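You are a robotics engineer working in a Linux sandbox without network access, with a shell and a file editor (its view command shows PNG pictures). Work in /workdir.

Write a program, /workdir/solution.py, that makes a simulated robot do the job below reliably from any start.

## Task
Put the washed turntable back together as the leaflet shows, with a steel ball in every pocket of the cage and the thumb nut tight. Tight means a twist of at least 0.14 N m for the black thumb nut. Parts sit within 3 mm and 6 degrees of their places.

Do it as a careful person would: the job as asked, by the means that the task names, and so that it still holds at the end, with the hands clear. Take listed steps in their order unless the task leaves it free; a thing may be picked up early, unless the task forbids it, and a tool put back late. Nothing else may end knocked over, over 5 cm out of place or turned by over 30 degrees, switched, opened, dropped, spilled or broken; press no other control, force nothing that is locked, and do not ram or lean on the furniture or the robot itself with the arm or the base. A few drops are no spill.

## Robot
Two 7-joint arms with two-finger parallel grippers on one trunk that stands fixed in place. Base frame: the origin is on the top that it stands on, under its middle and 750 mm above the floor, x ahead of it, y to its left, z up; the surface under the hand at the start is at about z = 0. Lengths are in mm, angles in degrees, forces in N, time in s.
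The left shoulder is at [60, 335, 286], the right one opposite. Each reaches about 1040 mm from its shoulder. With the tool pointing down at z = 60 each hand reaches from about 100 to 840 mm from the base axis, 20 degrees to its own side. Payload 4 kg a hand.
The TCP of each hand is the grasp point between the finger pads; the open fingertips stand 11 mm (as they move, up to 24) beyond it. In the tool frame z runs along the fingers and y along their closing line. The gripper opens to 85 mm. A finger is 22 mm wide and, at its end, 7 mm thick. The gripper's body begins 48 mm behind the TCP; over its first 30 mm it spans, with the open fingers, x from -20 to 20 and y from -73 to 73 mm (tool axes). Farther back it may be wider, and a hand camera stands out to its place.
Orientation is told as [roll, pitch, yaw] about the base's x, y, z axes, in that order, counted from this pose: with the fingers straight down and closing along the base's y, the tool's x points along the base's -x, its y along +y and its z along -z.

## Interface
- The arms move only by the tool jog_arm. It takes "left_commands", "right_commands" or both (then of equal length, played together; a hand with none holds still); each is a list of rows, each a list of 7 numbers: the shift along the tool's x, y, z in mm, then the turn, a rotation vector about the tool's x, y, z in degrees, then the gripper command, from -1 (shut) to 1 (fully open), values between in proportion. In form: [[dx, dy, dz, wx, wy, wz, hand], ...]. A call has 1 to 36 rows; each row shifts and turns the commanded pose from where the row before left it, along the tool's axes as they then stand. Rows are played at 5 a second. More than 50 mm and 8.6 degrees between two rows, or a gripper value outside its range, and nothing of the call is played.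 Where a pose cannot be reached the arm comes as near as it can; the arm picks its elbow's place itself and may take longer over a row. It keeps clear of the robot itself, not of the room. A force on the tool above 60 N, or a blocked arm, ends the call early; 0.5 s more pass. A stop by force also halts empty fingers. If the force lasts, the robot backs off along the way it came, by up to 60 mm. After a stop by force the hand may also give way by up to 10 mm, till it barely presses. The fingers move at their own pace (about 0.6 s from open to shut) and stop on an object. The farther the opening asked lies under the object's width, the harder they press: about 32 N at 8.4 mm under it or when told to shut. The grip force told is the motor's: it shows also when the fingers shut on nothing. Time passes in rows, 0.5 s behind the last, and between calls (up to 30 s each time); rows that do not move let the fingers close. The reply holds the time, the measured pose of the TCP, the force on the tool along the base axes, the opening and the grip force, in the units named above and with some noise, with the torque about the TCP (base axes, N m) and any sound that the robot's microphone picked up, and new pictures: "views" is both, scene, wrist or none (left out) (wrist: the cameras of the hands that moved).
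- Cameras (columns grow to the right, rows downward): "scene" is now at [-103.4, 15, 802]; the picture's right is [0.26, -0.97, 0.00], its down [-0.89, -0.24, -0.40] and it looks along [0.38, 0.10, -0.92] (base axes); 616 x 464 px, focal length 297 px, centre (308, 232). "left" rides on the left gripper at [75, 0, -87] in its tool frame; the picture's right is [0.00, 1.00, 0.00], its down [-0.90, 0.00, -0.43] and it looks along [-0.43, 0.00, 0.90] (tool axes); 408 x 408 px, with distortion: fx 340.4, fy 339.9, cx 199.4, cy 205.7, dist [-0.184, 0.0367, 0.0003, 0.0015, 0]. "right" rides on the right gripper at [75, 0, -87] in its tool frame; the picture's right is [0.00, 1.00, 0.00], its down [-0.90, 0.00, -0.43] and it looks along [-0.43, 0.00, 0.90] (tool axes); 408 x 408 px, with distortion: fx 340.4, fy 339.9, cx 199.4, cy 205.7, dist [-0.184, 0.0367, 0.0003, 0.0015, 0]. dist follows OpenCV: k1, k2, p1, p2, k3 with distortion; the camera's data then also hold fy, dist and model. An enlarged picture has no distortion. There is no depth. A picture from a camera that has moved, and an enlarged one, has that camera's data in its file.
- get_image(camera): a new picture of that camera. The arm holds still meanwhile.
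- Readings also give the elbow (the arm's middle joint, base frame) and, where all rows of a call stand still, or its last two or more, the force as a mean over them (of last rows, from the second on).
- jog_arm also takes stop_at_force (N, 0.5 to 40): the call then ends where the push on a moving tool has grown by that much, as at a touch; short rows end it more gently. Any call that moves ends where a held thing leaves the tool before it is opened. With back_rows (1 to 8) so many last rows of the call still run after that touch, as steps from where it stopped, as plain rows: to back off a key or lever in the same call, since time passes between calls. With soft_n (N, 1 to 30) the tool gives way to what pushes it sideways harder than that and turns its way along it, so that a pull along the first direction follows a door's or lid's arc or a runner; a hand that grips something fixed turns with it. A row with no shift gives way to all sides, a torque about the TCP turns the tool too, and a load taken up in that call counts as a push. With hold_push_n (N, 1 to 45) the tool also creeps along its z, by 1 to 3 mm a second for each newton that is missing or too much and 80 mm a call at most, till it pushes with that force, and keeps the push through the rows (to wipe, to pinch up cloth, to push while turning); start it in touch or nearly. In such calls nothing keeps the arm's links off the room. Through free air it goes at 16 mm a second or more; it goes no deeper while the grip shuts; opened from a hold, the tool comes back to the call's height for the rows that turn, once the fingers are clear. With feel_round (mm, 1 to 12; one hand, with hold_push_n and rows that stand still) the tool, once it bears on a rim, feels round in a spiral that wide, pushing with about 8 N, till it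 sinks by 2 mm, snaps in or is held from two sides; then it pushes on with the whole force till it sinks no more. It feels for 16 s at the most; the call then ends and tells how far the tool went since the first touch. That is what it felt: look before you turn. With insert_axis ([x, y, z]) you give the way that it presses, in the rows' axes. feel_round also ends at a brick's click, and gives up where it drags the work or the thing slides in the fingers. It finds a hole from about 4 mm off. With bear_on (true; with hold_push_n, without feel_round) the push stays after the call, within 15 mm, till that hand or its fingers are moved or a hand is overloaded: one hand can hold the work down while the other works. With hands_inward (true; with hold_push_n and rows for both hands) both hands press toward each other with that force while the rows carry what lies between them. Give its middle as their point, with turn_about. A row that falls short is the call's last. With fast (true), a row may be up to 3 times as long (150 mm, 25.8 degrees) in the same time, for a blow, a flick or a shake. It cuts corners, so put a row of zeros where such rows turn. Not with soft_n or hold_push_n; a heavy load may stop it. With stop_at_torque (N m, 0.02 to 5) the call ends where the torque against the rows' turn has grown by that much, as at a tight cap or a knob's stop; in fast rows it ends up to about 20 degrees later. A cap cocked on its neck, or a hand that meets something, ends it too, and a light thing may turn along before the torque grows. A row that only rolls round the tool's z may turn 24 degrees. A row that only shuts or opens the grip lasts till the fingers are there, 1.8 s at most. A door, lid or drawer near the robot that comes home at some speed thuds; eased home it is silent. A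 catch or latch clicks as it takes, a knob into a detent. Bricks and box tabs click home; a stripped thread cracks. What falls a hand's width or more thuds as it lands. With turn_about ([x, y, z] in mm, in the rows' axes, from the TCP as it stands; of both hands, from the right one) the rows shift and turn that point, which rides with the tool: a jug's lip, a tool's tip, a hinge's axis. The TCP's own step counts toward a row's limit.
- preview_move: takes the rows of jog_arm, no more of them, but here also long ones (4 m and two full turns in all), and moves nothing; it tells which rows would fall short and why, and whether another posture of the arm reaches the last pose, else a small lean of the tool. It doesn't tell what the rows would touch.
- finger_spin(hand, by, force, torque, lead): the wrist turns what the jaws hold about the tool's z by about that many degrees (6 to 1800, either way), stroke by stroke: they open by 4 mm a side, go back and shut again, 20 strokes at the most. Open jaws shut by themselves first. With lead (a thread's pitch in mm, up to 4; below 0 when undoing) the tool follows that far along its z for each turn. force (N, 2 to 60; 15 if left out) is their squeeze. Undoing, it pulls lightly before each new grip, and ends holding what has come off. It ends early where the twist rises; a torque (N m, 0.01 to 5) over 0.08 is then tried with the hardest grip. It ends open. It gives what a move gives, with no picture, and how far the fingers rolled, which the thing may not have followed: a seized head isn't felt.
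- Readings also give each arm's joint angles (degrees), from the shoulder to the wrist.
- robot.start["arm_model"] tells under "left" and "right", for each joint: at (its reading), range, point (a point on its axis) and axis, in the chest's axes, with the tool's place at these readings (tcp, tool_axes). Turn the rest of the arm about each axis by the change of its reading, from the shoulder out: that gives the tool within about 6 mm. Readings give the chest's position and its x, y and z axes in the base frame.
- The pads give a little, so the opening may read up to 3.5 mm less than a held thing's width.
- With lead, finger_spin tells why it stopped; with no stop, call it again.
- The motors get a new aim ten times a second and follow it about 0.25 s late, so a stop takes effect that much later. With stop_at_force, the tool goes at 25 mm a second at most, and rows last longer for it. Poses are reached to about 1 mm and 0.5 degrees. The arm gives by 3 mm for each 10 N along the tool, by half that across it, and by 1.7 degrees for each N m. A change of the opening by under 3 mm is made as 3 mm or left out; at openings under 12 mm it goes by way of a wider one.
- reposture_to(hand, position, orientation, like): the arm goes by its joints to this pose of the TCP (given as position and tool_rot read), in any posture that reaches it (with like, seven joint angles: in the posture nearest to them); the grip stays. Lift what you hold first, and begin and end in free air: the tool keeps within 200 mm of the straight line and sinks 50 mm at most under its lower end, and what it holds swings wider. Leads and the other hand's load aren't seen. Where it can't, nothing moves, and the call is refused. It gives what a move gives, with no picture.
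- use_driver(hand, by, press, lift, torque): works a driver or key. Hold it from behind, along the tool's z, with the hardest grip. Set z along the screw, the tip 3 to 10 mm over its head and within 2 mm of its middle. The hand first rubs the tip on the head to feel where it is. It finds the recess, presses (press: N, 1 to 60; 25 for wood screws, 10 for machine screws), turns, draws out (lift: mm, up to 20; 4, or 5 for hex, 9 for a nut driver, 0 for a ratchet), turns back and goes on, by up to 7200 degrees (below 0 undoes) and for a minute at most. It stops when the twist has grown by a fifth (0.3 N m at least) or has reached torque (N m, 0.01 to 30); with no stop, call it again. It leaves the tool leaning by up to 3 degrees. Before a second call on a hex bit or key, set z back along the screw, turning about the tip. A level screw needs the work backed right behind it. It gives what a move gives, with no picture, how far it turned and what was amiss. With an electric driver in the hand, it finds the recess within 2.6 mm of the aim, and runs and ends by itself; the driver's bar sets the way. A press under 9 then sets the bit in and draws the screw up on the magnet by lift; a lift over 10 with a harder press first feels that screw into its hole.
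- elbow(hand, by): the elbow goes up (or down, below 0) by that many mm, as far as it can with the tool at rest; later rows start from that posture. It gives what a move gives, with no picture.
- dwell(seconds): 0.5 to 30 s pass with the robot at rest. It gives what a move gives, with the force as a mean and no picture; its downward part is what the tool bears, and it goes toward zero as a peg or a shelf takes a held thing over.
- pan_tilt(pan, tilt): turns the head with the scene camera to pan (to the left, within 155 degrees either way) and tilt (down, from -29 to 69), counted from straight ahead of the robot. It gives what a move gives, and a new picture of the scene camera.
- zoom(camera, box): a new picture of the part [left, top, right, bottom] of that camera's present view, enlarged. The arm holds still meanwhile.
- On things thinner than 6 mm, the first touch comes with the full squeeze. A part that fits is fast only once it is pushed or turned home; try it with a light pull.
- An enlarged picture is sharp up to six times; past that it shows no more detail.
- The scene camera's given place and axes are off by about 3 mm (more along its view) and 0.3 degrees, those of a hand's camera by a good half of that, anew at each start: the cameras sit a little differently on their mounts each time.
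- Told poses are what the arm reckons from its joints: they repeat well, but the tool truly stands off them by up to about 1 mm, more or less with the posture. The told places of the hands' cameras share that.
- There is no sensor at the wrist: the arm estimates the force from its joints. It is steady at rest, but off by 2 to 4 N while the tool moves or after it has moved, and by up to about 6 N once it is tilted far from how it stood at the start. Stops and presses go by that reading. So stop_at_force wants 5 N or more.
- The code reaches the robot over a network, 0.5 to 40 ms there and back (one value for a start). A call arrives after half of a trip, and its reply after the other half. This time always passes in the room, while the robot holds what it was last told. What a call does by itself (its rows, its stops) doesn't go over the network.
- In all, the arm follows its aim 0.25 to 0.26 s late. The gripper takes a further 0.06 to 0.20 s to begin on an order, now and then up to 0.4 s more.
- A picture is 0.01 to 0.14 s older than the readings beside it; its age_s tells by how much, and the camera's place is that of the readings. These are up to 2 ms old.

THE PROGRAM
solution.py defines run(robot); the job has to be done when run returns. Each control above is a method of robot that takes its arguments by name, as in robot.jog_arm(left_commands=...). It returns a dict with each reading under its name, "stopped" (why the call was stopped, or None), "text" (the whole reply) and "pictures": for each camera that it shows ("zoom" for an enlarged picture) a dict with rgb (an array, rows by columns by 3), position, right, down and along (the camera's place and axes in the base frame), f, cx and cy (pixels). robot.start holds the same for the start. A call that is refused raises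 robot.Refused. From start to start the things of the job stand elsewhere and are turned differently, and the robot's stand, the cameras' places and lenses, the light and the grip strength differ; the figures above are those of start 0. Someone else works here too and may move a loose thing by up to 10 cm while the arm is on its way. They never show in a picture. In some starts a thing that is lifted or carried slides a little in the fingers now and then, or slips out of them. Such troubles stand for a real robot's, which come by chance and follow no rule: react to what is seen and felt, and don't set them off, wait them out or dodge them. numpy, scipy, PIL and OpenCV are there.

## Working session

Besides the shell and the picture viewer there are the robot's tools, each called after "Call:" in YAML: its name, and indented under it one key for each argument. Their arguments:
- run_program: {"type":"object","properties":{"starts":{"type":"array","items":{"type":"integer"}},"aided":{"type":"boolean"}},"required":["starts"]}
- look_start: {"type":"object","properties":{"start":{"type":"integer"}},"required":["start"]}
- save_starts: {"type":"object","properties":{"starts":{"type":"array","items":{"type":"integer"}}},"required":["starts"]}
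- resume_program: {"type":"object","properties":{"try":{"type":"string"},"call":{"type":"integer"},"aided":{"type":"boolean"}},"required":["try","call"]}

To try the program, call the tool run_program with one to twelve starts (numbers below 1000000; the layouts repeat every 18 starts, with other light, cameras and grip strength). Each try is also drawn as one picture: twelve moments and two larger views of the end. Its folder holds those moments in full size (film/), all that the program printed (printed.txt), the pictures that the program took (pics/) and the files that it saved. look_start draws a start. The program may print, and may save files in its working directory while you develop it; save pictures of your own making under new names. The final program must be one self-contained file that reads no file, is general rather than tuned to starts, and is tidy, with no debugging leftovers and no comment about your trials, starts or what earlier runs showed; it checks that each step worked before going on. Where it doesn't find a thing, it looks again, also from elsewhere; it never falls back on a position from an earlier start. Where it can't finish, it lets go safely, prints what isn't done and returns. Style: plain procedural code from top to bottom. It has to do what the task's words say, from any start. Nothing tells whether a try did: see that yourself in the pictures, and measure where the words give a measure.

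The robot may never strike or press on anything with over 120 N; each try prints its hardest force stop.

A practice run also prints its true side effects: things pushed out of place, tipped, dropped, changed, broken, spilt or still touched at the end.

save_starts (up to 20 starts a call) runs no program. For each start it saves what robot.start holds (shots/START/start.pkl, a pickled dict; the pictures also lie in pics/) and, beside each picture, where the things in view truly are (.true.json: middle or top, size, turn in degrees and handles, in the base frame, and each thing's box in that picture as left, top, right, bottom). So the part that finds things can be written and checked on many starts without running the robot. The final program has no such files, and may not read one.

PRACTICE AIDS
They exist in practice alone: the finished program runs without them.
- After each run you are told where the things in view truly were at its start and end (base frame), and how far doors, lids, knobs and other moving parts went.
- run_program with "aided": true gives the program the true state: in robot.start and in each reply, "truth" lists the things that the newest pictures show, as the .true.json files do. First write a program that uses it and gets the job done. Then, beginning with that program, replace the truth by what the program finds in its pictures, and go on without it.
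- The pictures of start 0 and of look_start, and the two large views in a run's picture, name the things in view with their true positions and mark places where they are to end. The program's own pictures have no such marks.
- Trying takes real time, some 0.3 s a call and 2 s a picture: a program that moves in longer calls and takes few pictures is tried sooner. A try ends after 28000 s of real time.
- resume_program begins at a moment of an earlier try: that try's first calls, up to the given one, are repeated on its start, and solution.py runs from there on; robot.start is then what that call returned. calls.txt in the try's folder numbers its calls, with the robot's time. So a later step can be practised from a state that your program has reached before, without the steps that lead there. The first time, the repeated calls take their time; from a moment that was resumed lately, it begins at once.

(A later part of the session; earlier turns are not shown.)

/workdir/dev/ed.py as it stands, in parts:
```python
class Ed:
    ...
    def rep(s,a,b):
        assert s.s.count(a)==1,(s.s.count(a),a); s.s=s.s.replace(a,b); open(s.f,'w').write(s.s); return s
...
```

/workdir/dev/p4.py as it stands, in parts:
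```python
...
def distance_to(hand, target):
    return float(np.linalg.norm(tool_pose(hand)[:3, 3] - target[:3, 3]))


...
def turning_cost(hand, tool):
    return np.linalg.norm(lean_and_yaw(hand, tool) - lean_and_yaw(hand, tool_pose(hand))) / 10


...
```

```bash
cd /workdir && cat dev/p9.py dev/build.py dev/sum.sh dev/f.sh; ls runs | tail -12; df -h . | tail -1; free -m
```

```text
# ================================================================ dev only
import pickle, base64, functools, sys
np.set_printoptions(precision=1, suppress=True, linewidth=200)
TW = []; LOG = []; CALLS = [0]; OUT = open('trace.txt', 'w'); STATES = {}
def say(*a):
    print(f"[{CALLS[0]} {job.readings['t']:.0f}s]", *a, file=OUT, flush=True)
def fs(f): return f"{f[:3,3]} t{tilt_of(f):.1f}"
def brief(h):
    l = job.readings
    return f"{h} {l[h+'_position']} {l[h+'_tool_rot']} F{l[h+'_wrist_force']} T{l[h+'_ft_torque']} gap {l[h+'_finger_gap']}/{l[h+'_grip_force']} J{np.round(l[h+'_joint angles']).astype(int).tolist()}"
class Spy:
    def __init__(s, r): s.r = r; s.start = r.start; s.Refused = r.Refused
    def __getattr__(s, n):
        def f(**k):
            CALLS[0] += 1
            r = getattr(s.r, n)(**k)
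            if 'leant' in r.get('text', ''): print('LEANT', CALLS[0]); say('LEANT', [l for l in r['text'].split('\n') if 'leant' in l])
            if n == 'finger_spin': say('   after spin', brief(k['hand']))
            if n == 'jog_arm' and sys._getframe(3).f_code.co_name == 'twist_of_roll': TW.append([r[h + '_ft_torque'][2] for h in SIDE if h + '_commands' in k][0])
            if n == 'preview_move':
                if 'fall short' in r['text']: say('   preview', r['text'].split('(',1)[1][:75])
            elif r.get('stopped') or n in ('finger_spin', 'reposture_to') or 'feel_round' in k:
                extra = [l for l in r['text'].split('\n') if not l.startswith(('left_', 'right_', 't:', 'chest', 'head')) and 'joints allow' not in l]
                say('   ', n, 'STOP', ' '.join(extra).replace('the force on the tool changed by as much as was asked; the commanded pose now lies on the row', 'FORCE')[:260].split("'s line")[0], [l for l in extra if 'sound' in l])
            elif 'sound' in r.get('text', '') or 'out of reach' in r.get('text', ''):
                say('   ', n, [l for l in r['text'].split('\n') if 'sound' in l or 'out of reach' in l])
            return r
        return f
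def wrap(name, show):
    f = globals()[name]
    @functools.wraps(f)
    def g(*a, **k):
        try: r = f(*a, **k)
        except Setback as e:
            say(name, 'SETBACK', e); raise
        t = show(r, *a, **k)
        if t: say(name, t)
        return r
    globals()[name] = g
def checkpoint(tag):
    STATES[CALLS[0]] = pickle.dumps({k: v for k, v in vars(job).items() if k not in ('robot', 'readings', 'lens')} | {'lens': {h: dict(l, rgb=np.zeros(l['rgb'].shape[:2] + (0,), np.uint8)) for h, l in job.lens.items()}})
    pickle.dump(STATES, open('states.pkl', 'wb')); return f'CHECKPOINT {CALLS[0]} {tag}'
def keep(p):
    q = dict(p, rgb=cv2.imencode('.png', p['rgb'])[1]); return q
_fit = fit_part
def fit_part(pictures, kind, guesses, search, spread, others=()):
    r = _fit(pictures, kind, guesses, search, spread, others)
    caller = sys._getframe(1).f_code.co_name
    if LOG and 'tool' in pictures[-1]: LOG[-1][2].setdefault('fits', []).append((kind, r[0])); LOG[-1][2]['others'] = list(others)
    if caller not in ('fit_lying', 'find_outline'):
        say('  fit', caller, kind, fs(r[0]), f's{r[1]:.2f} moved', r[0][:3, 3] - guesses[0][:3, 3])
    return r
wrap('hand_picture', lambda r, h, p, rad: LOG.append((CALLS[0], sys._getframe(2).f_code.co_name, keep(r), known_parts(), job.held and dict(vars(job.held)))) and None)
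wrap('survey', lambda r: f"foot {job.foot[:3,3]} " + ' '.join(f'{k}{fs(f)}' for k, f in job.loose) + ' ' + checkpoint('survey'))
wrap('calibrate', lambda r, h: f"{h} {np.round(job.camera_error[h],2).tolist()} foot {job.foot[:3,3]}")
wrap('calibrate_cameras', lambda r: f"head {job.head_error} " + checkpoint('cal'))
wrap('choose', lambda r, *a: f"{r[0]} {r[1][:3,3]} {lean_and_yaw(*r)}")
wrap('look_closely', lambda r, h, g, k, f: f"{k} {fs(r)} moved {r[:3,3]-f[:3,3]}")
wrap('settle', lambda r, h, t: f"err {tool_pose(h)[:3,3]-t[:3,3]}")
wrap('feel_to', lambda r, h, t, **k: f"left {r:.1f} err {tool_pose(h)[:3,3]-t[:3,3]} {brief(h)}")
wrap('measure_in_hand', lambda r: f"{job.held.kind} {job.held.frame[:3,3]} axis {np.degrees(job.held.frame[:2,2])} gap {finger_gap(job.held.hand)}")
wrap('twist_of_roll', lambda r, h: f'{r:.2f} {TW[-9:]}')
_let_go = let_go
def let_go():
    if sys._getframe(1).f_code.co_name == 'check_grip':
        say('LOST', job.held.kind, brief(job.held.hand)); hand_picture(job.held.hand, held_part()[1][:3, 3], 90)
    _let_go()
_sf = set_fingers
def set_fingers(h, o):
    _sf(h, o)
    if sys._getframe(1).f_code.co_name in ('pick', 'pick_plate'): say('  closed', finger_gap(h), job.readings[h + '_grip_force'], job.readings[h + '_wrist_force'])
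wrap('inspect', lambda r, h: f'{len(job.fitted)} fitted ' + checkpoint('inspect')); wrap('put_back', lambda r: 'ok')
wrap('over_nut', lambda r, *a: 'ok'); wrap('move', lambda *a, **k: ''); wrap('check_grip', lambda r: job.held.kind == 'plate' and brief(job.held.hand))
for n in ('pick', 'tighten', 'pick_plate'):
    if n in globals(): wrap(n, lambda r, *a, n=n: checkpoint(n + str(a)))
_begin, _run = begin, run
def begin(robot):
    if STATE:
        job.robot, job.readings = robot, dict(robot.start); _begin(robot) if 0 else None; vars(job).update(dict(mistaken=[], chosen=[], failed=[], calibrated=True, unsure=False, twist=0.0) | pickle.loads(base64.b64decode(STATE)))
    else: _begin(robot)
def run(robot):
    CALLS[0] = FIRST
    try: globals().get('test', _run)(Spy(robot))
    except Setback as e: print('SETBACK', e)
    except Exception as e:
        import traceback; traceback.print_exc(file=OUT); print('CRASH', repr(e), traceback.extract_tb(e.__traceback__)[-1][1:3])
    finally: pickle.dump(LOG, open('log.pkl', 'wb'))
# build.py final | dev [test.py] [run_dir call]
import sys,pickle,base64
s=''.join(open(f'/workdir/dev/p{i}.py').read().rstrip('\n')+'\n' if i in(4,5) else open(f'/workdir/dev/p{i}.py').read() for i in(1,2,3,4,5))
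a=sys.argv[1:]
if a[0]=='dev':
    s+=open('/workdir/dev/p9.py').read(); a=a[1:]
    if a and a[0].endswith('.py'): s+=open(a[0]).read(); a=a[1:]
    st,first='',0
    if a: first=int(a[1]); st=base64.b64encode(pickle.load(open(a[0]+'/states.pkl','rb'))[first]).decode()
    s+=f'\nSTATE={st!r}; FIRST={first}\n'
open('/workdir/solution.py','w').write(s); compile(s,'solution.py','exec')

# static checks
import ast,dis,builtins,inspect,types,re,os
final=''.join(open(f'/workdir/dev/p{i}.py').read() for i in(1,2,3,4,5)); g={}; exec(compile(final,'s','exec'),g)
def codes(c):
    yield c
    for k in c.co_consts:
        if isinstance(k,types.CodeType): yield from codes(k)
used=set()
for c in codes(compile(final,'s','exec')):
    for i in dis.get_instructions(c):
        if i.opname in('LOAD_GLOBAL','LOAD_NAME'):
            used.add(i.argval)
            if i.argval not in g and not hasattr(builtins,i.argval) and not i.argval.startswith('__'): print('UNDEFINED',i.argval,'in',c.co_name)
for n in ast.walk(ast.parse(final)):
    if isinstance(n,ast.Call) and isinstance(n.func,ast.Name) and isinstance(g.get(n.func.id),types.FunctionType) and not any(isinstance(x,ast.Starred) for x in n.args):
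        try: inspect.signature(g[n.func.id]).bind(*n.args,**{k.arg:0 for k in n.keywords if k.arg})
        except TypeError as e: print('BAD CALL',n.func.id,n.lineno,e)
u=[k for k in g if k not in used and not k.startswith('__') and k!='run']
if u: print('UNUSED',u)
ini=set(re.findall(r'job\.(\w+)',final[final.index('def begin('):final.index('def take_stock(')]))
u=set(re.findall(r'job\.(\w+)',final))-ini
if u: print('NOT IN begin',u)
print('built',len(final.splitlines()),'lines; long:',[i+1 for i,l in enumerate(final.splitlines()) if len(l)>120])
#!/bin/bash
# sum.sh NNN : short digest of each try's trace
for d in /workdir/runs/$1_start*; do echo "== $(basename $d)"; grep -E "SETBACK|STOP|sound|out of reach" $d/trace.txt | grep -v -E "finger_spin STOP|reposture_to STOP  \[\]" | awk '{k=$0; sub(/^\[[0-9]+ [0-9]+s\] *[a-z_]+ /,"",k); if(k!=p) print; p=k}' | cut -c1-${2:-150} | head -${3:-12}; grep -A8 Traceback $d/printed.txt | tail -4; done
f () 
{ 
    awk -v a=$2 -v b=$3 '{n=substr($1,2)+0} n>=a && n<=b' runs/$1/trace.txt | grep -v -E "settle|  fit measure_in" | awk '{k=$0; sub(/^\[[0-9]+ [0-9]+s\] */,"",k); sub(/row [0-9]+/,"",k); if(k~/^preview/){k=substr(k,1,32); if(k==p){c++; next}} if(c) print "   (+" c " like it)"; c=0; p=k; print}' | cut -c1-${4:-200}
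}
020_start5
020_start6
020_start7
020_start8
021_start1
021_start2
021_start3
021_start4
021_start5
021_start6
021_start7
021_start8
/dev/vda        252G  3.1G   79G   4% /
               total        used        free      shared  buff/cache   available
Mem:            3984         357        3545          13         309        3626
Swap:              0           0           0
```

```bash
cd /workdir && python3 - <<'E'
import sys; sys.path.insert(0,'dev')
from ed import Ed
e=Ed(4); e.rep('''    options = [(turning_cost(hand, tool) / 2 + distance_to(hand, tool) / 100, hand, tool) for hand in hands for tool in tools]
''','''    options = [(turning_cost(hand, tool) / 2 + distance_to(hand, tool) / 100, hand, tool)
               for hand, tool in product(hands, tools)]
''')
e=Ed(5); e.rep('[18, 21, 43]), 75) > 0.5','[18, 21, 43]), 75) > 0.35')
E
cat dev/ed.py; python3 dev/build.py dev; grep -n "0.35$" dev/p5.py
```

```text
class Ed:
    def __init__(s,n): s.f=f'/workdir/dev/p{n}.py'; s.s=open(s.f).read()
    def rep(s,a,b):
        assert s.s.count(a)==1,(s.s.count(a),a); s.s=s.s.replace(a,b); open(s.f,'w').write(s.s); return s
    def fn(s,name,new):
        "replace a top-level function"
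        import re
        a=s.s.index(f'def {name}('); m=re.search(r'\n\n\n(?=\S)',s.s[a:]); b=a+m.start() if m else len(s.s.rstrip('\n'))
        s.s=s.s[:a]+new.strip('\n')+s.s[b:]; open(s.f,'w').write(s.s); return s
built 1418 lines; long: []
150:    yellow = np.percentile(yellowness(picture, shifted(frame, 6 * UP), [18, 21, 43]), 75) > 0.35
```

Call:
run_program:
  starts: [9,10,11,12,13,14,16,17]

```text
start 9: the program ran to its end; ended at 783 s after 733 calls; force stops 0; side effects: none; picture: runs/022_start9/film.png
truly, at the start (base frame, mm): turntable foot middle [356.0, 144.0, 54.0], turned -90.0 degrees; yellow ball cage middle [214.0, 365.0, 17.0], turned 101.0 degrees; steel ball middle [478.0, 225.0, 18.0], turned 9.0 degrees; steel ball middle [274.0, 22.0, 18.0], turned -165.0 degrees; turntable hub middle [374.0, -13.0, 22.0], turned -169.0 degrees; brass collar middle [448.0, -187.0, 14.0], turned -132.0 degrees; white turntable plate middle [416.0, 419.0, 37.0], turned -90.0 degrees; black thumb nut middle [189.0, 51.0, 14.0], turned 119.0 degrees; turntable ware board middle [356.0, 144.0, 6.0], turned -90.0 degrees; turntable leaflet middle [625.0, 115.0, 133.0], turned -91.0 degrees
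truly, at the end (base frame, mm): turntable foot middle [356.0, 144.0, 54.0], turned -90.0 degrees; yellow ball cage middle [355.0, 144.0, 43.0], turned -165.0 degrees; steel ball middle [333.0, 167.0, 44.0], turned 98.0 degrees; steel ball middle [378.0, 122.0, 44.0], turned -165.0 degrees; turntable hub middle [356.0, 144.0, 64.0], turned -163.0 degrees; white turntable plate middle [412.0, 458.0, 48.0], turned -92.0 degrees; black thumb nut middle [356.0, 144.0, 92.0], turned 84.0 degrees
Setback: no hand can get there
Setback: no hand can get there
Setback: no hand can get there
Setback: the right hand finds no way to its aim
Setback: the left hand finds no way to its aim
Setback: the right arm was stopped: stopped in row 12 (right hand): the held thing left the tool; the commanded pose is now the measured one
Setback: the plate is not in the fingers
Stopped, as no plate can be found. Not done: fit the plate.

start 10: the program ran to its end; ended at 716 s after 557 calls; force stops 0; side effects: none; picture: runs/022_start10/film.png
truly, at the start (base frame, mm): turntable foot middle [297.0, 88.0, 54.0], turned -90.0 degrees; yellow ball cage middle [123.0, 172.0, 15.0], turned 0.0 degrees; steel ball middle [483.0, -169.0, 8.0], turned -97.0 degrees; steel ball middle [245.0, -132.0, 18.0], turned 101.0 degrees; steel ball middle [416.0, -173.0, 18.0], turned -68.0 degrees; steel ball middle [366.0, -251.0, 18.0], turned -35.0 degrees; steel ball middle [153.0, -34.0, 18.0], turned -74.0 degrees; steel ball middle [429.0, -21.0, 18.0], turned 164.0 degrees; turntable hub middle [107.0, -129.0, 18.0], turned -3.0 degrees; brass collar middle [387.0, -64.0, 14.0], turned -172.0 degrees; white turntable plate middle [387.0, 457.0, 37.0], turned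 -100.0 degrees; black thumb nut middle [150.0, 33.0, 17.0], turned -114.0 degrees; turntable leaflet middle [576.0, 98.0, 133.0], turned -92.0 degrees; turntable ware board middle [297.0, 88.0, 6.0], turned -90.0 degrees
truly, at the end (base frame, mm): turntable foot middle [297.0, 88.0, 54.0], turned -90.0 degrees; steel ball middle [315.0, 61.0, 44.0], turned 151.0 degrees; brass collar middle [298.0, 88.0, 80.0], turned -168.0 degrees; white turntable plate middle [297.0, 88.0, 85.0], turned -90.0 degrees
Setback: the left arm was stopped: stopped in row 3 (left hand): the held thing left the tool; the commanded pose is now the measured one
Setback: the hub is not in the fingers
Setback: the right hand finds no way to its aim
The turntable is together; the nut took a twist of 0.22 N m.

start 11: the program ran to its end; ended at 730 s after 608 calls; force stops 0; side effects: none; picture: runs/022_start11/film.png
truly, at the start (base frame, mm): turntable foot middle [356.0, 144.0, 54.0], turned -90.0 degrees; yellow ball cage middle [440.0, 324.0, 17.0], turned 171.0 degrees; steel ball middle [300.0, -153.0, 18.0], turned 177.0 degrees; steel ball middle [405.0, -70.0, 18.0], turned 32.0 degrees; turntable hub middle [421.0, -16.0, 22.0], turned -90.0 degrees; brass collar middle [344.0, -201.0, 14.0], turned -139.0 degrees; white turntable plate middle [354.0, 505.0, 37.0], turned 82.0 degrees; black thumb nut middle [210.0, 93.0, 17.0], turned 42.0 degrees; turntable leaflet middle [627.0, 123.0, 133.0], turned -90.0 degrees; turntable ware board middle [356.0, 144.0, 6.0], turned -90.0 degrees
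truly, at the end (base frame, mm): turntable foot middle [356.0, 144.0, 54.0], turned -90.0 degrees; yellow ball cage middle [356.0, 144.0, 43.0], turned 164.0 degrees; turntable hub middle [356.0, 144.0, 64.0], turned -86.0 degrees; white turntable plate middle [356.0, 145.0, 85.0], turned 75.0 degrees
Setback: the right hand finds no way to its aim
Setback: the left hand finds no way to its aim
Setback: the right arm fell short of its aim
The turntable is together; the nut took a twist of 0.49 N m.

start 12: the program ran to its end; ended at 651 s after 537 calls; force stops 0; side effects: none; picture: runs/022_start12/film.png
truly, at the start (base frame, mm): turntable foot middle [379.0, 166.0, 54.0], turned 77.0 degrees; yellow ball cage middle [198.0, 304.0, 17.0], turned 102.0 degrees; steel ball middle [489.0, -170.0, 18.0], turned -57.0 degrees; steel ball middle [358.0, -157.0, 18.0], turned -118.0 degrees; turntable hub middle [170.0, -123.0, 18.0], turned -122.0 degrees; brass collar middle [373.0, -111.0, 14.0], turned 116.0 degrees; white turntable plate middle [385.0, 495.0, 37.0], turned 97.0 degrees; black thumb nut middle [256.0, -175.0, 17.0], turned -97.0 degrees; turntable leaflet middle [630.0, 128.0, 133.0], turned -90.0 degrees; turntable ware board middle [356.0, 144.0, 6.0], turned -90.0 degrees
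truly, at the end (base frame, mm): turntable foot middle [379.0, 166.0, 54.0], turned 77.0 degrees; white turntable plate middle [380.0, 166.0, 85.0], turned 91.0 degrees
Setback: the right hand finds no way to its aim
The turntable is together; the nut took a twist of 0.25 N m.

start 13: the program ran to its end; ended at 795 s after 595 calls; force stops 0; side effects: none; picture: runs/022_start13/film.png
truly, at the start (base frame, mm): turntable foot middle [356.0, 144.0, 54.0], turned -90.0 degrees; yellow ball cage middle [215.0, 387.0, 17.0], turned 34.0 degrees; steel ball middle [311.0, -185.0, 18.0], turned 72.0 degrees; steel ball middle [481.0, 51.0, 18.0], turned -166.0 degrees; steel ball middle [497.0, -144.0, 18.0], turned -62.0 degrees; turntable hub middle [423.0, -67.0, 22.0], turned 77.0 degrees; brass collar middle [267.0, 19.0, 14.0], turned -64.0 degrees; white turntable plate middle [412.0, 511.0, 37.0], turned 98.0 degrees; black thumb nut middle [178.0, -149.0, 7.0], turned 114.0 degrees; turntable ware board middle [356.0, 144.0, 6.0], turned -90.0 degrees; turntable leaflet middle [626.0, 128.0, 133.0], turned -91.0 degrees
truly, at the end (base frame, mm): turntable foot middle [356.0, 144.0, 54.0], turned -90.0 degrees; yellow ball cage middle [356.0, 144.0, 43.0], turned 63.0 degrees; steel ball middle [324.0, 143.0, 44.0], turned -119.0 degrees; turntable hub middle [356.0, 145.0, 64.0], turned 80.0 degrees; brass collar middle [356.0, 145.0, 80.0], turned -61.0 degrees; white turntable plate middle [356.0, 144.0, 85.0], turned 136.0 degrees
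Setback: the left hand finds no way to its aim
Setback: the left hand finds no way to its aim
Setback: the right arm fell short of its aim
Setback: the right arm fell short of its aim
The turntable is together; the nut took a twist of 0.28 N m.

start 14: the program ran to its end; ended at 780 s after 654 calls; force stops 0; side effects: none; picture: runs/022_start14/film.png
truly, at the start (base frame, mm): turntable foot middle [356.0, 144.0, 54.0], turned -90.0 degrees; yellow ball cage middle [201.0, 343.0, 17.0], turned -166.0 degrees; steel ball middle [411.0, -150.0, 18.0], turned -124.0 degrees; steel ball middle [331.0, -18.0, 18.0], turned -117.0 degrees; steel ball middle [423.0, -73.0, 18.0], turned -45.0 degrees; turntable hub middle [421.0, -16.0, 22.0], turned -90.0 degrees; brass collar middle [247.0, -166.0, 14.0], turned 95.0 degrees; white turntable plate middle [352.0, 518.0, 37.0], turned 179.0 degrees; black thumb nut middle [539.0, -150.0, 7.0], turned -34.0 degrees; turntable leaflet middle [628.0, 131.0, 133.0], turned -90.0 degrees; turntable ware board middle [356.0, 144.0, 6.0], turned -90.0 degrees
truly, at the end (base frame, mm): turntable foot middle [356.0, 144.0, 54.0], turned -90.0 degrees; steel ball middle [363.0, 176.0, 44.0], turned -176.0 degrees; steel ball middle [380.0, 123.0, 44.0], turned 5.0 degrees; turntable hub middle [356.0, 144.0, 64.0], turned -86.0 degrees; white turntable plate middle [356.0, 144.0, 85.0], turned 173.0 degrees; black thumb nut middle [356.0, 144.0, 92.0], turned -33.0 degrees
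Setback: the nut is not in the fingers
Setback: the right hand finds no way to its aim
Setback: the left hand finds no way to its aim
Setback: the nut is not tight
The turntable is together; the nut took a twist of 0.23 N m.

start 16: the program ran to its end; ended at 723 s after 543 calls; force stops 0; side effects: none; picture: runs/022_start16/film.png
truly, at the start (base frame, mm): turntable foot middle [369.0, 200.0, 54.0], turned 112.0 degrees; yellow ball cage middle [209.0, 311.0, 17.0], turned 7.0 degrees; steel ball middle [230.0, -143.0, 18.0], turned -60.0 degrees; steel ball middle [154.0, -4.0, 8.0], turned -169.0 degrees; steel ball middle [538.0, -118.0, 8.0], turned 21.0 degrees; steel ball middle [382.0, -191.0, 18.0], turned -179.0 degrees; steel ball middle [204.0, -124.0, 18.0], turned 121.0 degrees; turntable hub middle [370.0, 21.0, 22.0], turned -90.0 degrees; brass collar middle [405.0, -117.0, 14.0], turned 123.0 degrees; white turntable plate middle [378.0, 517.0, 37.0], turned -151.0 degrees; black thumb nut middle [273.0, -150.0, 17.0], turned 81.0 degrees; turntable leaflet middle [620.0, 130.0, 133.0], turned -90.0 degrees; turntable ware board middle [356.0, 144.0, 6.0], turned -90.0 degrees
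truly, at the end (base frame, mm): turntable foot middle [369.0, 200.0, 54.0], turned 112.0 degrees; steel ball middle [391.0, 177.0, 44.0], turned 66.0 degrees; turntable hub middle [369.0, 201.0, 64.0], turned -85.0 degrees; brass collar middle [369.0, 201.0, 80.0], turned 128.0 degrees; white turntable plate middle [369.0, 200.0, 85.0], turned -116.0 degrees
Setback: the left hand finds no way to its aim
Setback: the right arm fell short of its aim
The turntable is together; the nut took a twist of 0.26 N m.

start 17: the program ran to its end; ended at 805 s after 617 calls; force stops 0; side effects: none; picture: runs/022_start17/film.png
truly, at the start (base frame, mm): turntable foot middle [389.0, 194.0, 54.0], turned -24.0 degrees; yellow ball cage middle [202.0, 300.0, 17.0], turned -66.0 degrees; steel ball middle [409.0, -106.0, 18.0], turned 37.0 degrees; steel ball middle [511.0, -131.0, 18.0], turned -29.0 degrees; turntable hub middle [366.0, 19.0, 22.0], turned 161.0 degrees; brass collar middle [313.0, -207.0, 14.0], turned -141.0 degrees; white turntable plate middle [334.0, 508.0, 37.0], turned 22.0 degrees; black thumb nut middle [232.0, -127.0, 17.0], turned 84.0 degrees; turntable leaflet middle [620.0, 130.0, 133.0], turned -90.0 degrees; turntable ware board middle [356.0, 144.0, 6.0], turned -90.0 degrees
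truly, at the end (base frame, mm): turntable foot middle [389.0, 194.0, 54.0], turned -25.0 degrees; steel ball middle [357.0, 199.0, 44.0], turned 77.0 degrees; steel ball middle [420.0, 191.0, 44.0], turned 14.0 degrees; turntable hub middle [389.0, 195.0, 64.0], turned 166.0 degrees; white turntable plate middle [389.0, 194.0, 85.0], turned 57.0 degrees
Setback: the left hand finds no way to its aim
Setback: the right arm fell short of its aim
Setback: the right arm fell short of its aim
Setback: the right arm fell short of its aim
The turntable is together; the nut took a twist of 0.50 N m.
```

```bash
cd /workdir && bash dev/sum.sh 022 170 16
```

```text
== 022_start10
[294 283s]     jog_arm STOP stopped in row 3 (left hand): the held thing left the tool; the commanded pose is now the measured one []
[294 284s] move SETBACK the left arm was stopped: stopped in row 3 (left hand): the held thing left the tool; the commanded pose is now the measured one
[297 287s] check_grip SETBACK the hub is not in the fingers
[406 387s]     jog_arm STOP stopped in row 6 (right hand): FORCE []
[435 469s] over_nut SETBACK the right hand finds no way to its aim
== 022_start11
[362 356s]     jog_arm STOP stopped in row 6 (right hand): FORCE []
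[391 436s] over_nut SETBACK the right hand finds no way to its aim
[427 525s] over_nut SETBACK the left hand finds no way to its aim
[528 647s] move SETBACK the right arm fell short of its aim
[531 649s]     jog_arm STOP stopped in row 11 (right hand): FORCE []
== 022_start12
[392 413s] over_nut SETBACK the right hand finds no way to its aim
== 022_start13
[385 434s] over_nut SETBACK the left hand finds no way to its aim
[502 658s] move SETBACK the right arm fell short of its aim
[505 660s]     jog_arm STOP stopped in row 11 (right hand): FORCE []
[538 709s] move SETBACK the right arm fell short of its aim
[541 710s]     jog_arm STOP stopped in row 10 (right hand): FORCE []
== 022_start14
[362 354s] check_grip SETBACK the nut is not in the fingers
[437 473s] over_nut SETBACK the right hand finds no way to its aim
[473 562s] over_nut SETBACK the left hand finds no way to its aim
[538 650s] tighten SETBACK the nut is not tight
== 022_start16
[403 506s] over_nut SETBACK the left hand finds no way to its aim
[485 641s] move SETBACK the right arm fell short of its aim
[488 642s]     jog_arm STOP stopped in row 10 (right hand): FORCE []
== 022_start17
[398 493s] over_nut SETBACK the left hand finds no way to its aim
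[479 624s] move SETBACK the right arm fell short of its aim
[482 626s]     jog_arm STOP stopped in row 10 (right hand): FORCE []
[518 673s] move SETBACK the right arm fell short of its aim
[521 675s]     jog_arm STOP stopped in row 9 (right hand): FORCE []
[558 724s] move SETBACK the right arm fell short of its aim
[561 725s]     jog_arm STOP stopped in row 11 (right hand): FORCE []
== 022_start9
[41 52s] choose SETBACK no hand can get there
[457 494s] over_nut SETBACK the right hand finds no way to its aim
[493 583s] over_nut SETBACK the left hand finds no way to its aim
[584 702s]     jog_arm STOP stopped in row 12 (right hand): the held thing left the tool; the commanded pose is now the measured one []
[584 705s] move SETBACK the right arm was stopped: stopped in row 12 (right hand): the held thing left the tool; the commanded pose is now the measured one
[587 708s] check_grip SETBACK the plate is not in the fingers
[625 736s] choose SETBACK no hand can get there
```

View /workdir/runs/022_start9/film.png

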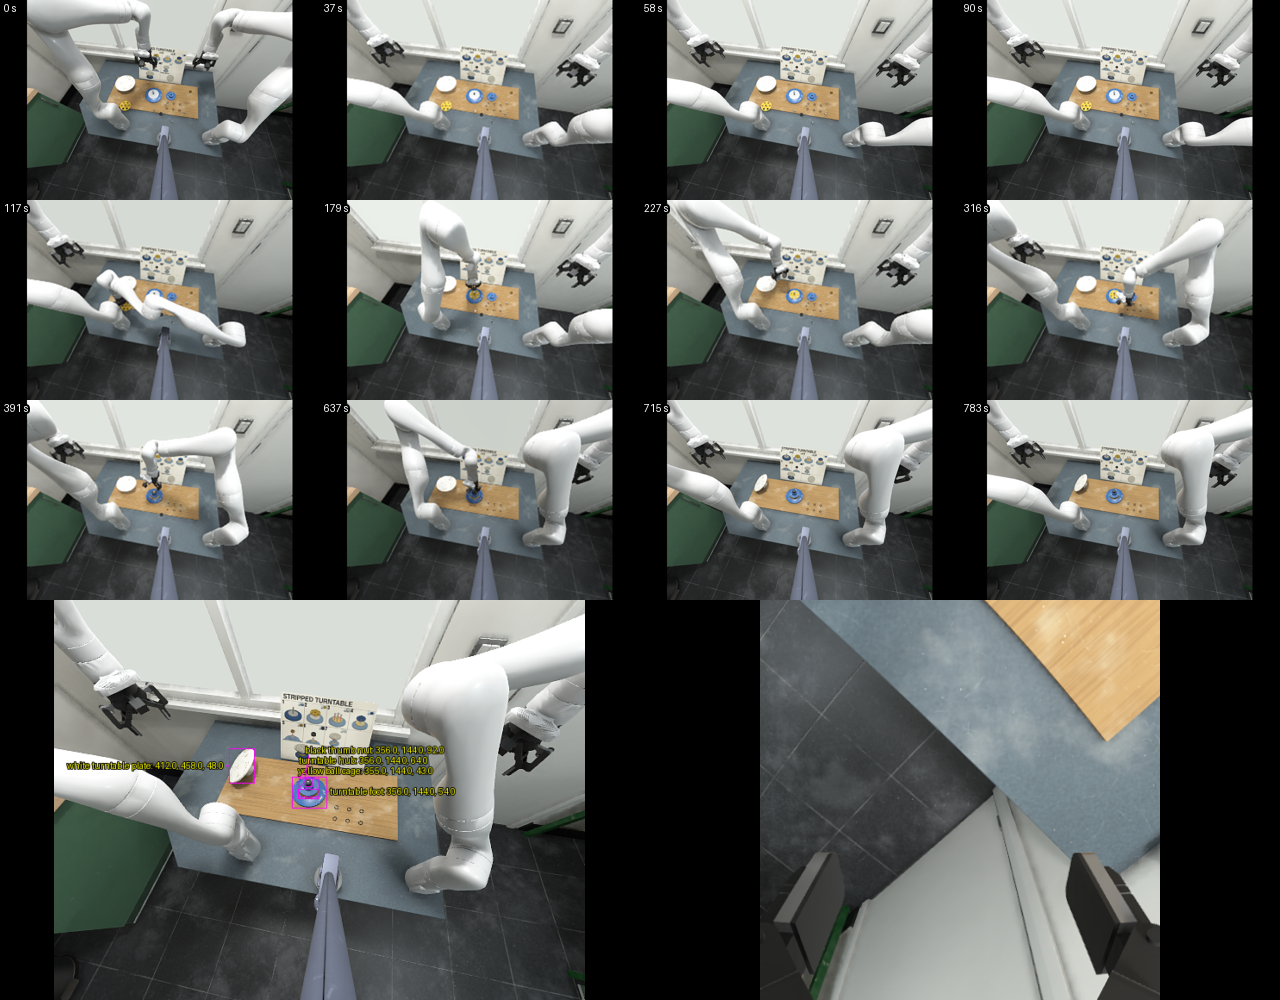

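```bash
cd /workdir && . dev/f.sh; f 022_start9 0 110 220; echo ......; f 022_start9 430 640 230
```

```text
[14 8s] survey foot [352.3 138.7  10. ] plate[411.4 414.   10. ] t0.0 hub[369.7 -17.9  10. ] t0.0 cage[209.6 360.7  10. ] t0.0 nut[182.4  47.    0. ] t0.0 collar[ 443.9 -192.6   10. ] t0.0 ball[ 224.1 -148.    10. ] t0.0
[17 23s]   fit calibrate foot [357.1 144.9  10.4] t0.4 s0.98 moved [4.7 6.1 0.4]
[20 26s]   fit calibrate foot [355.3 143.7  10.4] t0.3 s0.99 moved [3.  5.  0.4]
[23 29s]   fit calibrate foot [354.3 145.1  10.6] t0.3 s0.99 moved [2.  6.4 0.6]
[26 32s]   fit calibrate foot [355.4 146.7  10.7] t0.3 s0.99 moved [3.  8.  0.7]
[26 32s] calibrate left [-0.48, -0.72, 0.27, 0.22, 0.03, 0.05] foot [355.8 145.3  10. ]
[31 43s]   fit calibrate foot [354.9 145.1   9.6] t0.1 s0.98 moved [-0.9 -0.3 -0.4]
[34 46s]   fit calibrate foot [354.1 143.4   9.6] t0.3 s0.98 moved [-1.8 -1.9 -0.4]
[37 49s]   fit calibrate foot [355.9 142.4   9.7] t0.2 s0.98 moved [ 0.1 -3.  -0.3]
[40 52s]   fit calibrate foot [357.3 143.2   9.7] t0.1 s0.99 moved [ 1.5 -2.1 -0.3]
[40 52s] calibrate right [1.05, -0.09, -0.48, -0.15, 0.17, -0.12] foot [355.7 143.8  10. ]
[40 52s] calibrate_cameras head [3.4 5.1 3. ] CHECKPOINT 40 cal
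[41 52s] choose right [213.  365.8  41.4] [  0.   0.   0. -45.]
[41 52s] choose SETBACK no hand can get there
[41 52s] look_closely SETBACK no hand can get there
[41 52s] pick SETBACK no hand can get there
[53 58s] survey foot [355.7 143.8  10. ] plate[414.8 419.1  10. ] t0.0 hub[373.2 -12.8  10. ] t0.0 cage[213.  365.8  10. ] t0.0 nut[185.8  52.1   0. ] t0.0 collar[ 447.3 -187.6   10. ] t0.0 ball[ 227.6 -143.    10. ] t0.
[54 58s] choose left [378.2 182.7 175. ] [ 0.  0.  0. 60.]
[57 68s]   fit fit_foot foot [355.8 145.   10.3] t0.0 s0.99 moved [0.1 1.3 0.3]
[58 68s]   fit measure_cage cage [355.2 144.7  36. ] t0.2 s0.50 moved [-0.6 -0.3 -0. ]
[58 68s] inspect 0 fitted CHECKPOINT 58 inspect
[61 73s] choose right [213.  365.8  41.4] [  0.   0.   0. -75.]
[61 73s] choose SETBACK no hand can get there
[61 73s] look_closely SETBACK no hand can get there
[61 73s] pick SETBACK no hand can get there
[71 74s] survey foot [355.8 145.   10. ] plate[414.8 419.1  10. ] t0.0 hub[373.2 -12.9  10. ] t0.0 cage[213.  365.8  10. ] t0.0 nut[185.8  52.1   0. ] t0.0 collar[ 447.3 -187.6   10. ] t0.0 ball[ 227.5 -142.9   10. ] t0.
[72 74s] choose left [378.3 184.  175. ] [ 0.  0.  0. 60.]
[75 84s]   fit fit_foot foot [355.7 145.4  10.2] t0.0 s0.99 moved [-0.1  0.4  0.2]
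[76 84s]   fit measure_cage cage [355.2 144.7  36. ] t0.4 s0.53 moved [-0.5 -0.7  0. ]
[76 84s] inspect 0 fitted CHECKPOINT 76 inspect
[79 89s] choose right [213.  365.8  41.4] [   0.    0.    0. -105.]
[79 89s] choose SETBACK no hand can get there
[79 89s] look_closely SETBACK no hand can get there
[79 89s] pick SETBACK no hand can get there
[89 90s] survey foot [355.7 145.4  10. ] plate[414.8 419.1  10. ] t0.0 hub[373.2 -12.8  10. ] t0.0 cage[213.  365.8  10. ] t0.0 nut[185.8  52.1   0. ] t0.0 collar[ 447.3 -187.6   10. ] t0.0 ball[ 227.5 -142.9   10. ] t0.
[90 90s] choose left [355.7 190.4 175. ] [ 0.  0.  0. 90.]
[93 101s]   fit fit_foot foot [355.5 145.3  10.2] t0.0 s0.99 moved [-0.2 -0.2  0.2]
[94 101s]   fit measure_cage cage [355.5 144.5  36. ] t0.1 s0.51 moved [ 0.1 -0.7 -0. ]
[94 101s] inspect 0 fitted CHECKPOINT 94 inspect
[97 105s] choose right [213.  365.8  41.4] [   0.    0.    0. -135.]
[98 105s] choose right [255.4 323.3 151.4] [   0.    0.    0. -135.]
[104 114s] look_closely cage [213.8 364.9  10. ] t0.0 moved [ 0.8 -0.8  0. ]
[105 114s] choose right [213.8 364.9  41.4] [   0.   -0.    0. -135.]
[110 122s] feel_to left -0.1 err [-0.3 -0.2 -0.1] right [213.5, 364.7, 41.3] [0.1, -0.1, -135.2] F[-0.1, -0.6, 0.7] T[-0.05, -0.1, 0.06] gap 35.6/0.0 J[-95, -77, -127, 26, -51, 87, -19]
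......
[430 417s] choose right [356.3 143.6 160. ] [  0.   0.   0. -30.]
[433 419s]   fit fit_foot foot [355.8 143.8  10. ] t0.0 s0.96 moved [-0.5  0.2 -0. ]
[434 419s]   fit height_on_spindle nut [355.5 143.9  92.6] t0.6 s0.87 moved [-0.3  0.1  8. ]
[434 419s] inspect 10 fitted CHECKPOINT 434 inspect
[435 419s] choose right [355.8 143.8 160. ] [  0.   0.   0. -30.]
[440 423s]   fit fit_foot foot [355.6 143.8   9.9] t0.0 s0.96 moved [-0.1  0.  -0.1]
[443 426s] feel_to left 0.6 err [-0.2 -0.   0.5] right [355.4, 143.8, 119.2] [0.3, -0.3, -80.0] F[0.7, 0.3, 1.4] T[-0.39, 0.29, 0.18] gap 41.8/0.0 J[44, 47, -27, 77, 22, 62, 26]
[443 426s] over_nut ok
[444 426s]    after spin right [355.4, 143.8, 119.2] [0.3, -0.3, -80.0] F[0.7, 0.3, 1.4] T[-0.39, 0.29, 0.18] gap 41.8/0.0 J[44, 47, -27, 77, 22, 62, 26]
[444 426s]     finger_spin STOP fingers rolled: 950.0 strokes: 6 []
[447 492s]    preview row 7: joint 7 at its end (1 is at the shoulder); short by 1.0 mm and 7.0 d
[448 492s]    preview row 16: joint 6, 7 at its end (1 is at the shoulder); short by 10.0 mm and 
   (+1 like it)
[450 492s]    preview row 16: joint 7 at its end (1 is at the shoulder); short by 4.0 mm and 1.0 
[451 492s] choose right [355.6 143.8 160. ] [ 0.  0.  0. 30.]
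[454 494s]   fit fit_foot foot [356.  143.7   9.8] t0.0 s0.97 moved [ 0.3 -0.1 -0.2]
[455 494s]   fit height_on_spindle nut [356.  143.3  88.7] t0.6 s0.89 moved [-0.  -0.4  4.1]
[455 494s] inspect 10 fitted CHECKPOINT 455 inspect
[456 494s]    preview row 4: joint 6, 7 at its end (1 is at the shoulder); short by 1.0 mm and 7.
   (+1 like it)
[457 494s] over_nut SETBACK the right hand finds no way to its aim
[457 494s] tighten SETBACK the right hand finds no way to its aim
[469 500s] survey foot [356.  143.7  10. ] plate[414.8 419.1  10. ] t0.0 CHECKPOINT 469 survey
[472 506s]   fit height_on_spindle plate [356.  143.6  58.8] t0.5 s0.04 moved [ 0.  -0.1  0.8]
[472 506s] inspect 10 fitted CHECKPOINT 472 inspect
[473 506s] choose left [356.  143.7 160. ] [  0.   0.   0. 210.]
[478 514s]   fit fit_foot foot [355.6 145.3  10. ] t0.0 s0.97 moved [-0.4  1.6  0. ]
[483 518s] feel_to left 0.1 err [-0.1 -0.3  0.2] left [355.5, 145.0, 114.9] [0.1, -0.3, 79.9] F[-1.5, -0.1, 1.0] T[-0.09, -0.26, -0.02] gap 41.8/0.1 J[15, 24, -22, 120, 15, 38, 53]
[483 518s] over_nut ok
[484 518s]    after spin left [355.5, 145.0, 114.9] [0.1, -0.3, 79.9] F[-1.5, -0.1, 1.0] T[-0.09, -0.26, -0.02] gap 41.8/0.1 J[15, 24, -22, 120, 15, 38, 53]
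[484 518s]     finger_spin STOP fingers rolled: 880.0 strokes: 6 []
[487 582s] choose left [355.6 145.3 160. ] [  0.   0.   0. 270.]
[490 583s]   fit fit_foot foot [356.1 144.7   9.9] t0.0 s0.96 moved [ 0.5 -0.6 -0.1]
[491 583s]   fit height_on_spindle nut [356.2 144.7  86.4] t0.4 s0.86 moved [0.1 0.1 1.8]
[491 583s] inspect 10 fitted CHECKPOINT 491 inspect
[492 583s]    preview row 4: joint 6, 7 at its end (1 is at the shoulder); short by 1.0 mm and 3.
   (+1 like it)
[493 583s] over_nut SETBACK the left hand finds no way to its aim
[493 583s] tighten SETBACK the left hand finds no way to its aim
[494 583s]    preview row 4: joint 6, 7 at its end (1 is at the shoulder); short by 10.0 mm and 4
   (+1 like it)
[497 585s]     reposture_to STOP  []
[507 591s] survey foot [356.1 144.7  10. ] plate[414.8 419.1  10. ] t0.0 CHECKPOINT 507 survey
[510 598s]   fit height_on_spindle plate [356.1 144.7  59. ] t0.3 s0.05 moved [0.  0.1 1. ]
[510 598s] inspect 10 fitted CHECKPOINT 510 inspect
[511 598s] choose left [356.1 144.7 160. ] [  0.   0.   0. 180.]
[516 604s]   fit fit_foot foot [355.7 145.3  10. ] t0.0 s0.96 moved [-0.3  0.6  0. ]
[518 607s] feel_to left 0.5 err [ 0.1 -0.2  0.5] left [355.8, 145.1, 113.0] [0.0, 0.0, 79.6] F[-1.4, -0.5, 1.3] T[0.13, -0.15, 0.04] gap 41.8/0.0 J[3, 28, -39, 120, 27, 41, 41]
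[518 607s] over_nut ok
[519 607s]    after spin left [355.8, 145.1, 113.0] [0.0, 0.0, 79.6] F[-1.4, -0.5, 1.3] T[0.13, -0.15, 0.04] gap 41.8/0.0 J[3, 28, -39, 120, 27, 41, 41]
[519 607s]     finger_spin STOP fingers rolled: 302.0 strokes: 4 stopped: the twist at the wrist rose to the torque asked for []
[522 639s] choose left [355.7 145.3 160. ] [0. 0. 0. 0.]
[525 640s]   fit fit_foot foot [355.9 145.5  10. ] t0.0 s0.96 moved [ 0.1  0.2 -0. ]
[526 640s]   fit height_on_spindle nut [355.7 145.4  85.5] t0.4 s0.95 moved [-0.2 -0.1  0.9]
[526 640s] inspect 10 fitted CHECKPOINT 526 inspect
[529 644s]   fit fit_foot foot [355.7 145.4  10. ] t0.0 s0.96 moved [-0.2 -0.1  0. ]
[534 649s] feel_to left 0.6 err [-0.3  0.4  0.6] left [355.4, 145.8, 112.2] [-0.2, 0.3, 79.9] F[-0.7, -0.6, 1.2] T[0.18, -0.31, 0.02] gap 41.8/0.0 J[4, 28, -38, 120, 26, 40, 42]
[534 649s] over_nut ok
[543 659s] twist_of_roll -0.08 [-0.07, -0.07, 0.03, -0.04, -0.07, -0.06, -0.14, -0.08, -0.11]
[553 670s] twist_of_roll 0.18 [0.11, 0.08, 0.13, 0.24, 0.13, 0.12, 0.17, 0.2, 0.23]
[555 672s] tighten CHECKPOINT 555 tighten()
[558 678s]   fit fit_foot foot [355.7 145.7   9.9] t0.0 s0.98 moved [ 0.1  0.2 -0.1]
[561 683s]    preview row 14: joint 6, 7 at its end (1 is at the shoulder); short by 29.0 mm and 
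   (+11 like it)
[573 683s] choose right [425.3 359.5  57.8] [69.9 12.3  0.  10. ]
[576 689s]   fit pick_plate plate [416.6 417.6   9.6] t0.3 s0.99 moved [ 1.8 -1.4 -0.4]
[577 694s] feel_to left -0.5 err [-0.8 -0.8 -0.6] right [435.9, 303.1, 56.8] [70.9, 0.0, 9.9] F[1.4, 1.1, 2.4] T[-0.58, 0.06, 0.44] gap 41.0/0.1 J[64, 79, 47, 82, -134, 90, -138]
[582 700s] feel_to left 0.1 err [-0.3 -0.2  1.2] right [426.8, 357.9, 58.6] [71.5, 0.0, 10.0] F[1.8, 0.6, 1.1] T[-0.47, 0.4, 0.46] gap 41.0/0.0 J[67, 80, 47, 75, -137, 83, -143]
[583 702s]   closed 18.7 18.5 [0.6, 2.9, 5.9]
[584 702s]     jog_arm STOP stopped in row 12 (right hand): the held thing left the tool; the commanded pose is now the measured one []
[584 705s] move SETBACK the right arm was stopped: stopped in row 12 (right hand): the held thing left the tool; the commanded pose is now the measured one
[584 705s] pick_plate SETBACK the right arm was stopped: stopped in row 12 (right hand): the held thing left the tool; the commanded pose is now the measured one
[584 705s] LOST plate right [426.3, 361.4, 123.4] [83.0, 0.3, 9.5] F[0.0, 3.0, -0.6] T[-0.21, 0.32, 0.46] gap 0.0/11.2 J[65, 78, 43, 77, -142, 90, -139]
[587 708s] check_grip SETBACK the plate is not in the fingers
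[587 708s] put_back SETBACK the plate is not in the fingers
[599 715s] survey foot [355.7 145.7  10. ]  CHECKPOINT 599 survey
[602 722s]   fit height_on_spindle plate [355.8 145.6  58.4] t0.1 s0.02 moved [ 0.  -0.1  0.4]
[602 722s] inspect 10 fitted CHECKPOINT 602 inspect
[605 723s]   fit fit_foot foot [355.9 145.5   9.9] t0.0 s0.98 moved [ 0.2 -0.2 -0.1]
[617 729s] survey foot [355.9 145.5  10. ]  CHECKPOINT 617 survey
[618 729s] choose right [ 477.3 -350.   180. ] [  0.   0.   0. -30.]
[622 733s] choose right [ 307.3 -350.   180. ] [  0.   0.   0. -30.]
[625 736s] choose SETBACK no hand can get there
[626 736s] choose right [ 477.3 -180.   180. ] [  0.   0.   0. -30.]
[630 738s] choose right [ 307.3 -180.   180. ] [  0.   0.   0. -30.]
[634 741s]    preview row 5: the arm would meet the robot's body; short by 8.0 mm and 0.0 degrees
[635 741s]    preview row 7: joint 6, 7 at its end (1 is at the shoulder); short by 22.0 mm and 0
[636 741s]    preview row 5: the arm would meet the robot's body; short by 8.0 mm and 1.0 degrees
[637 741s]    preview row 7: joint 6, 7 at its end (1 is at the shoulder); short by 22.0 mm and 0
[638 741s]    preview row 6: the arm would meet the robot's body; short by 20.0 mm and 3.0 degree
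[639 741s]    preview row 7: joint 6, 7 at its end (1 is at the shoulder); short by 22.0 mm and 0
```

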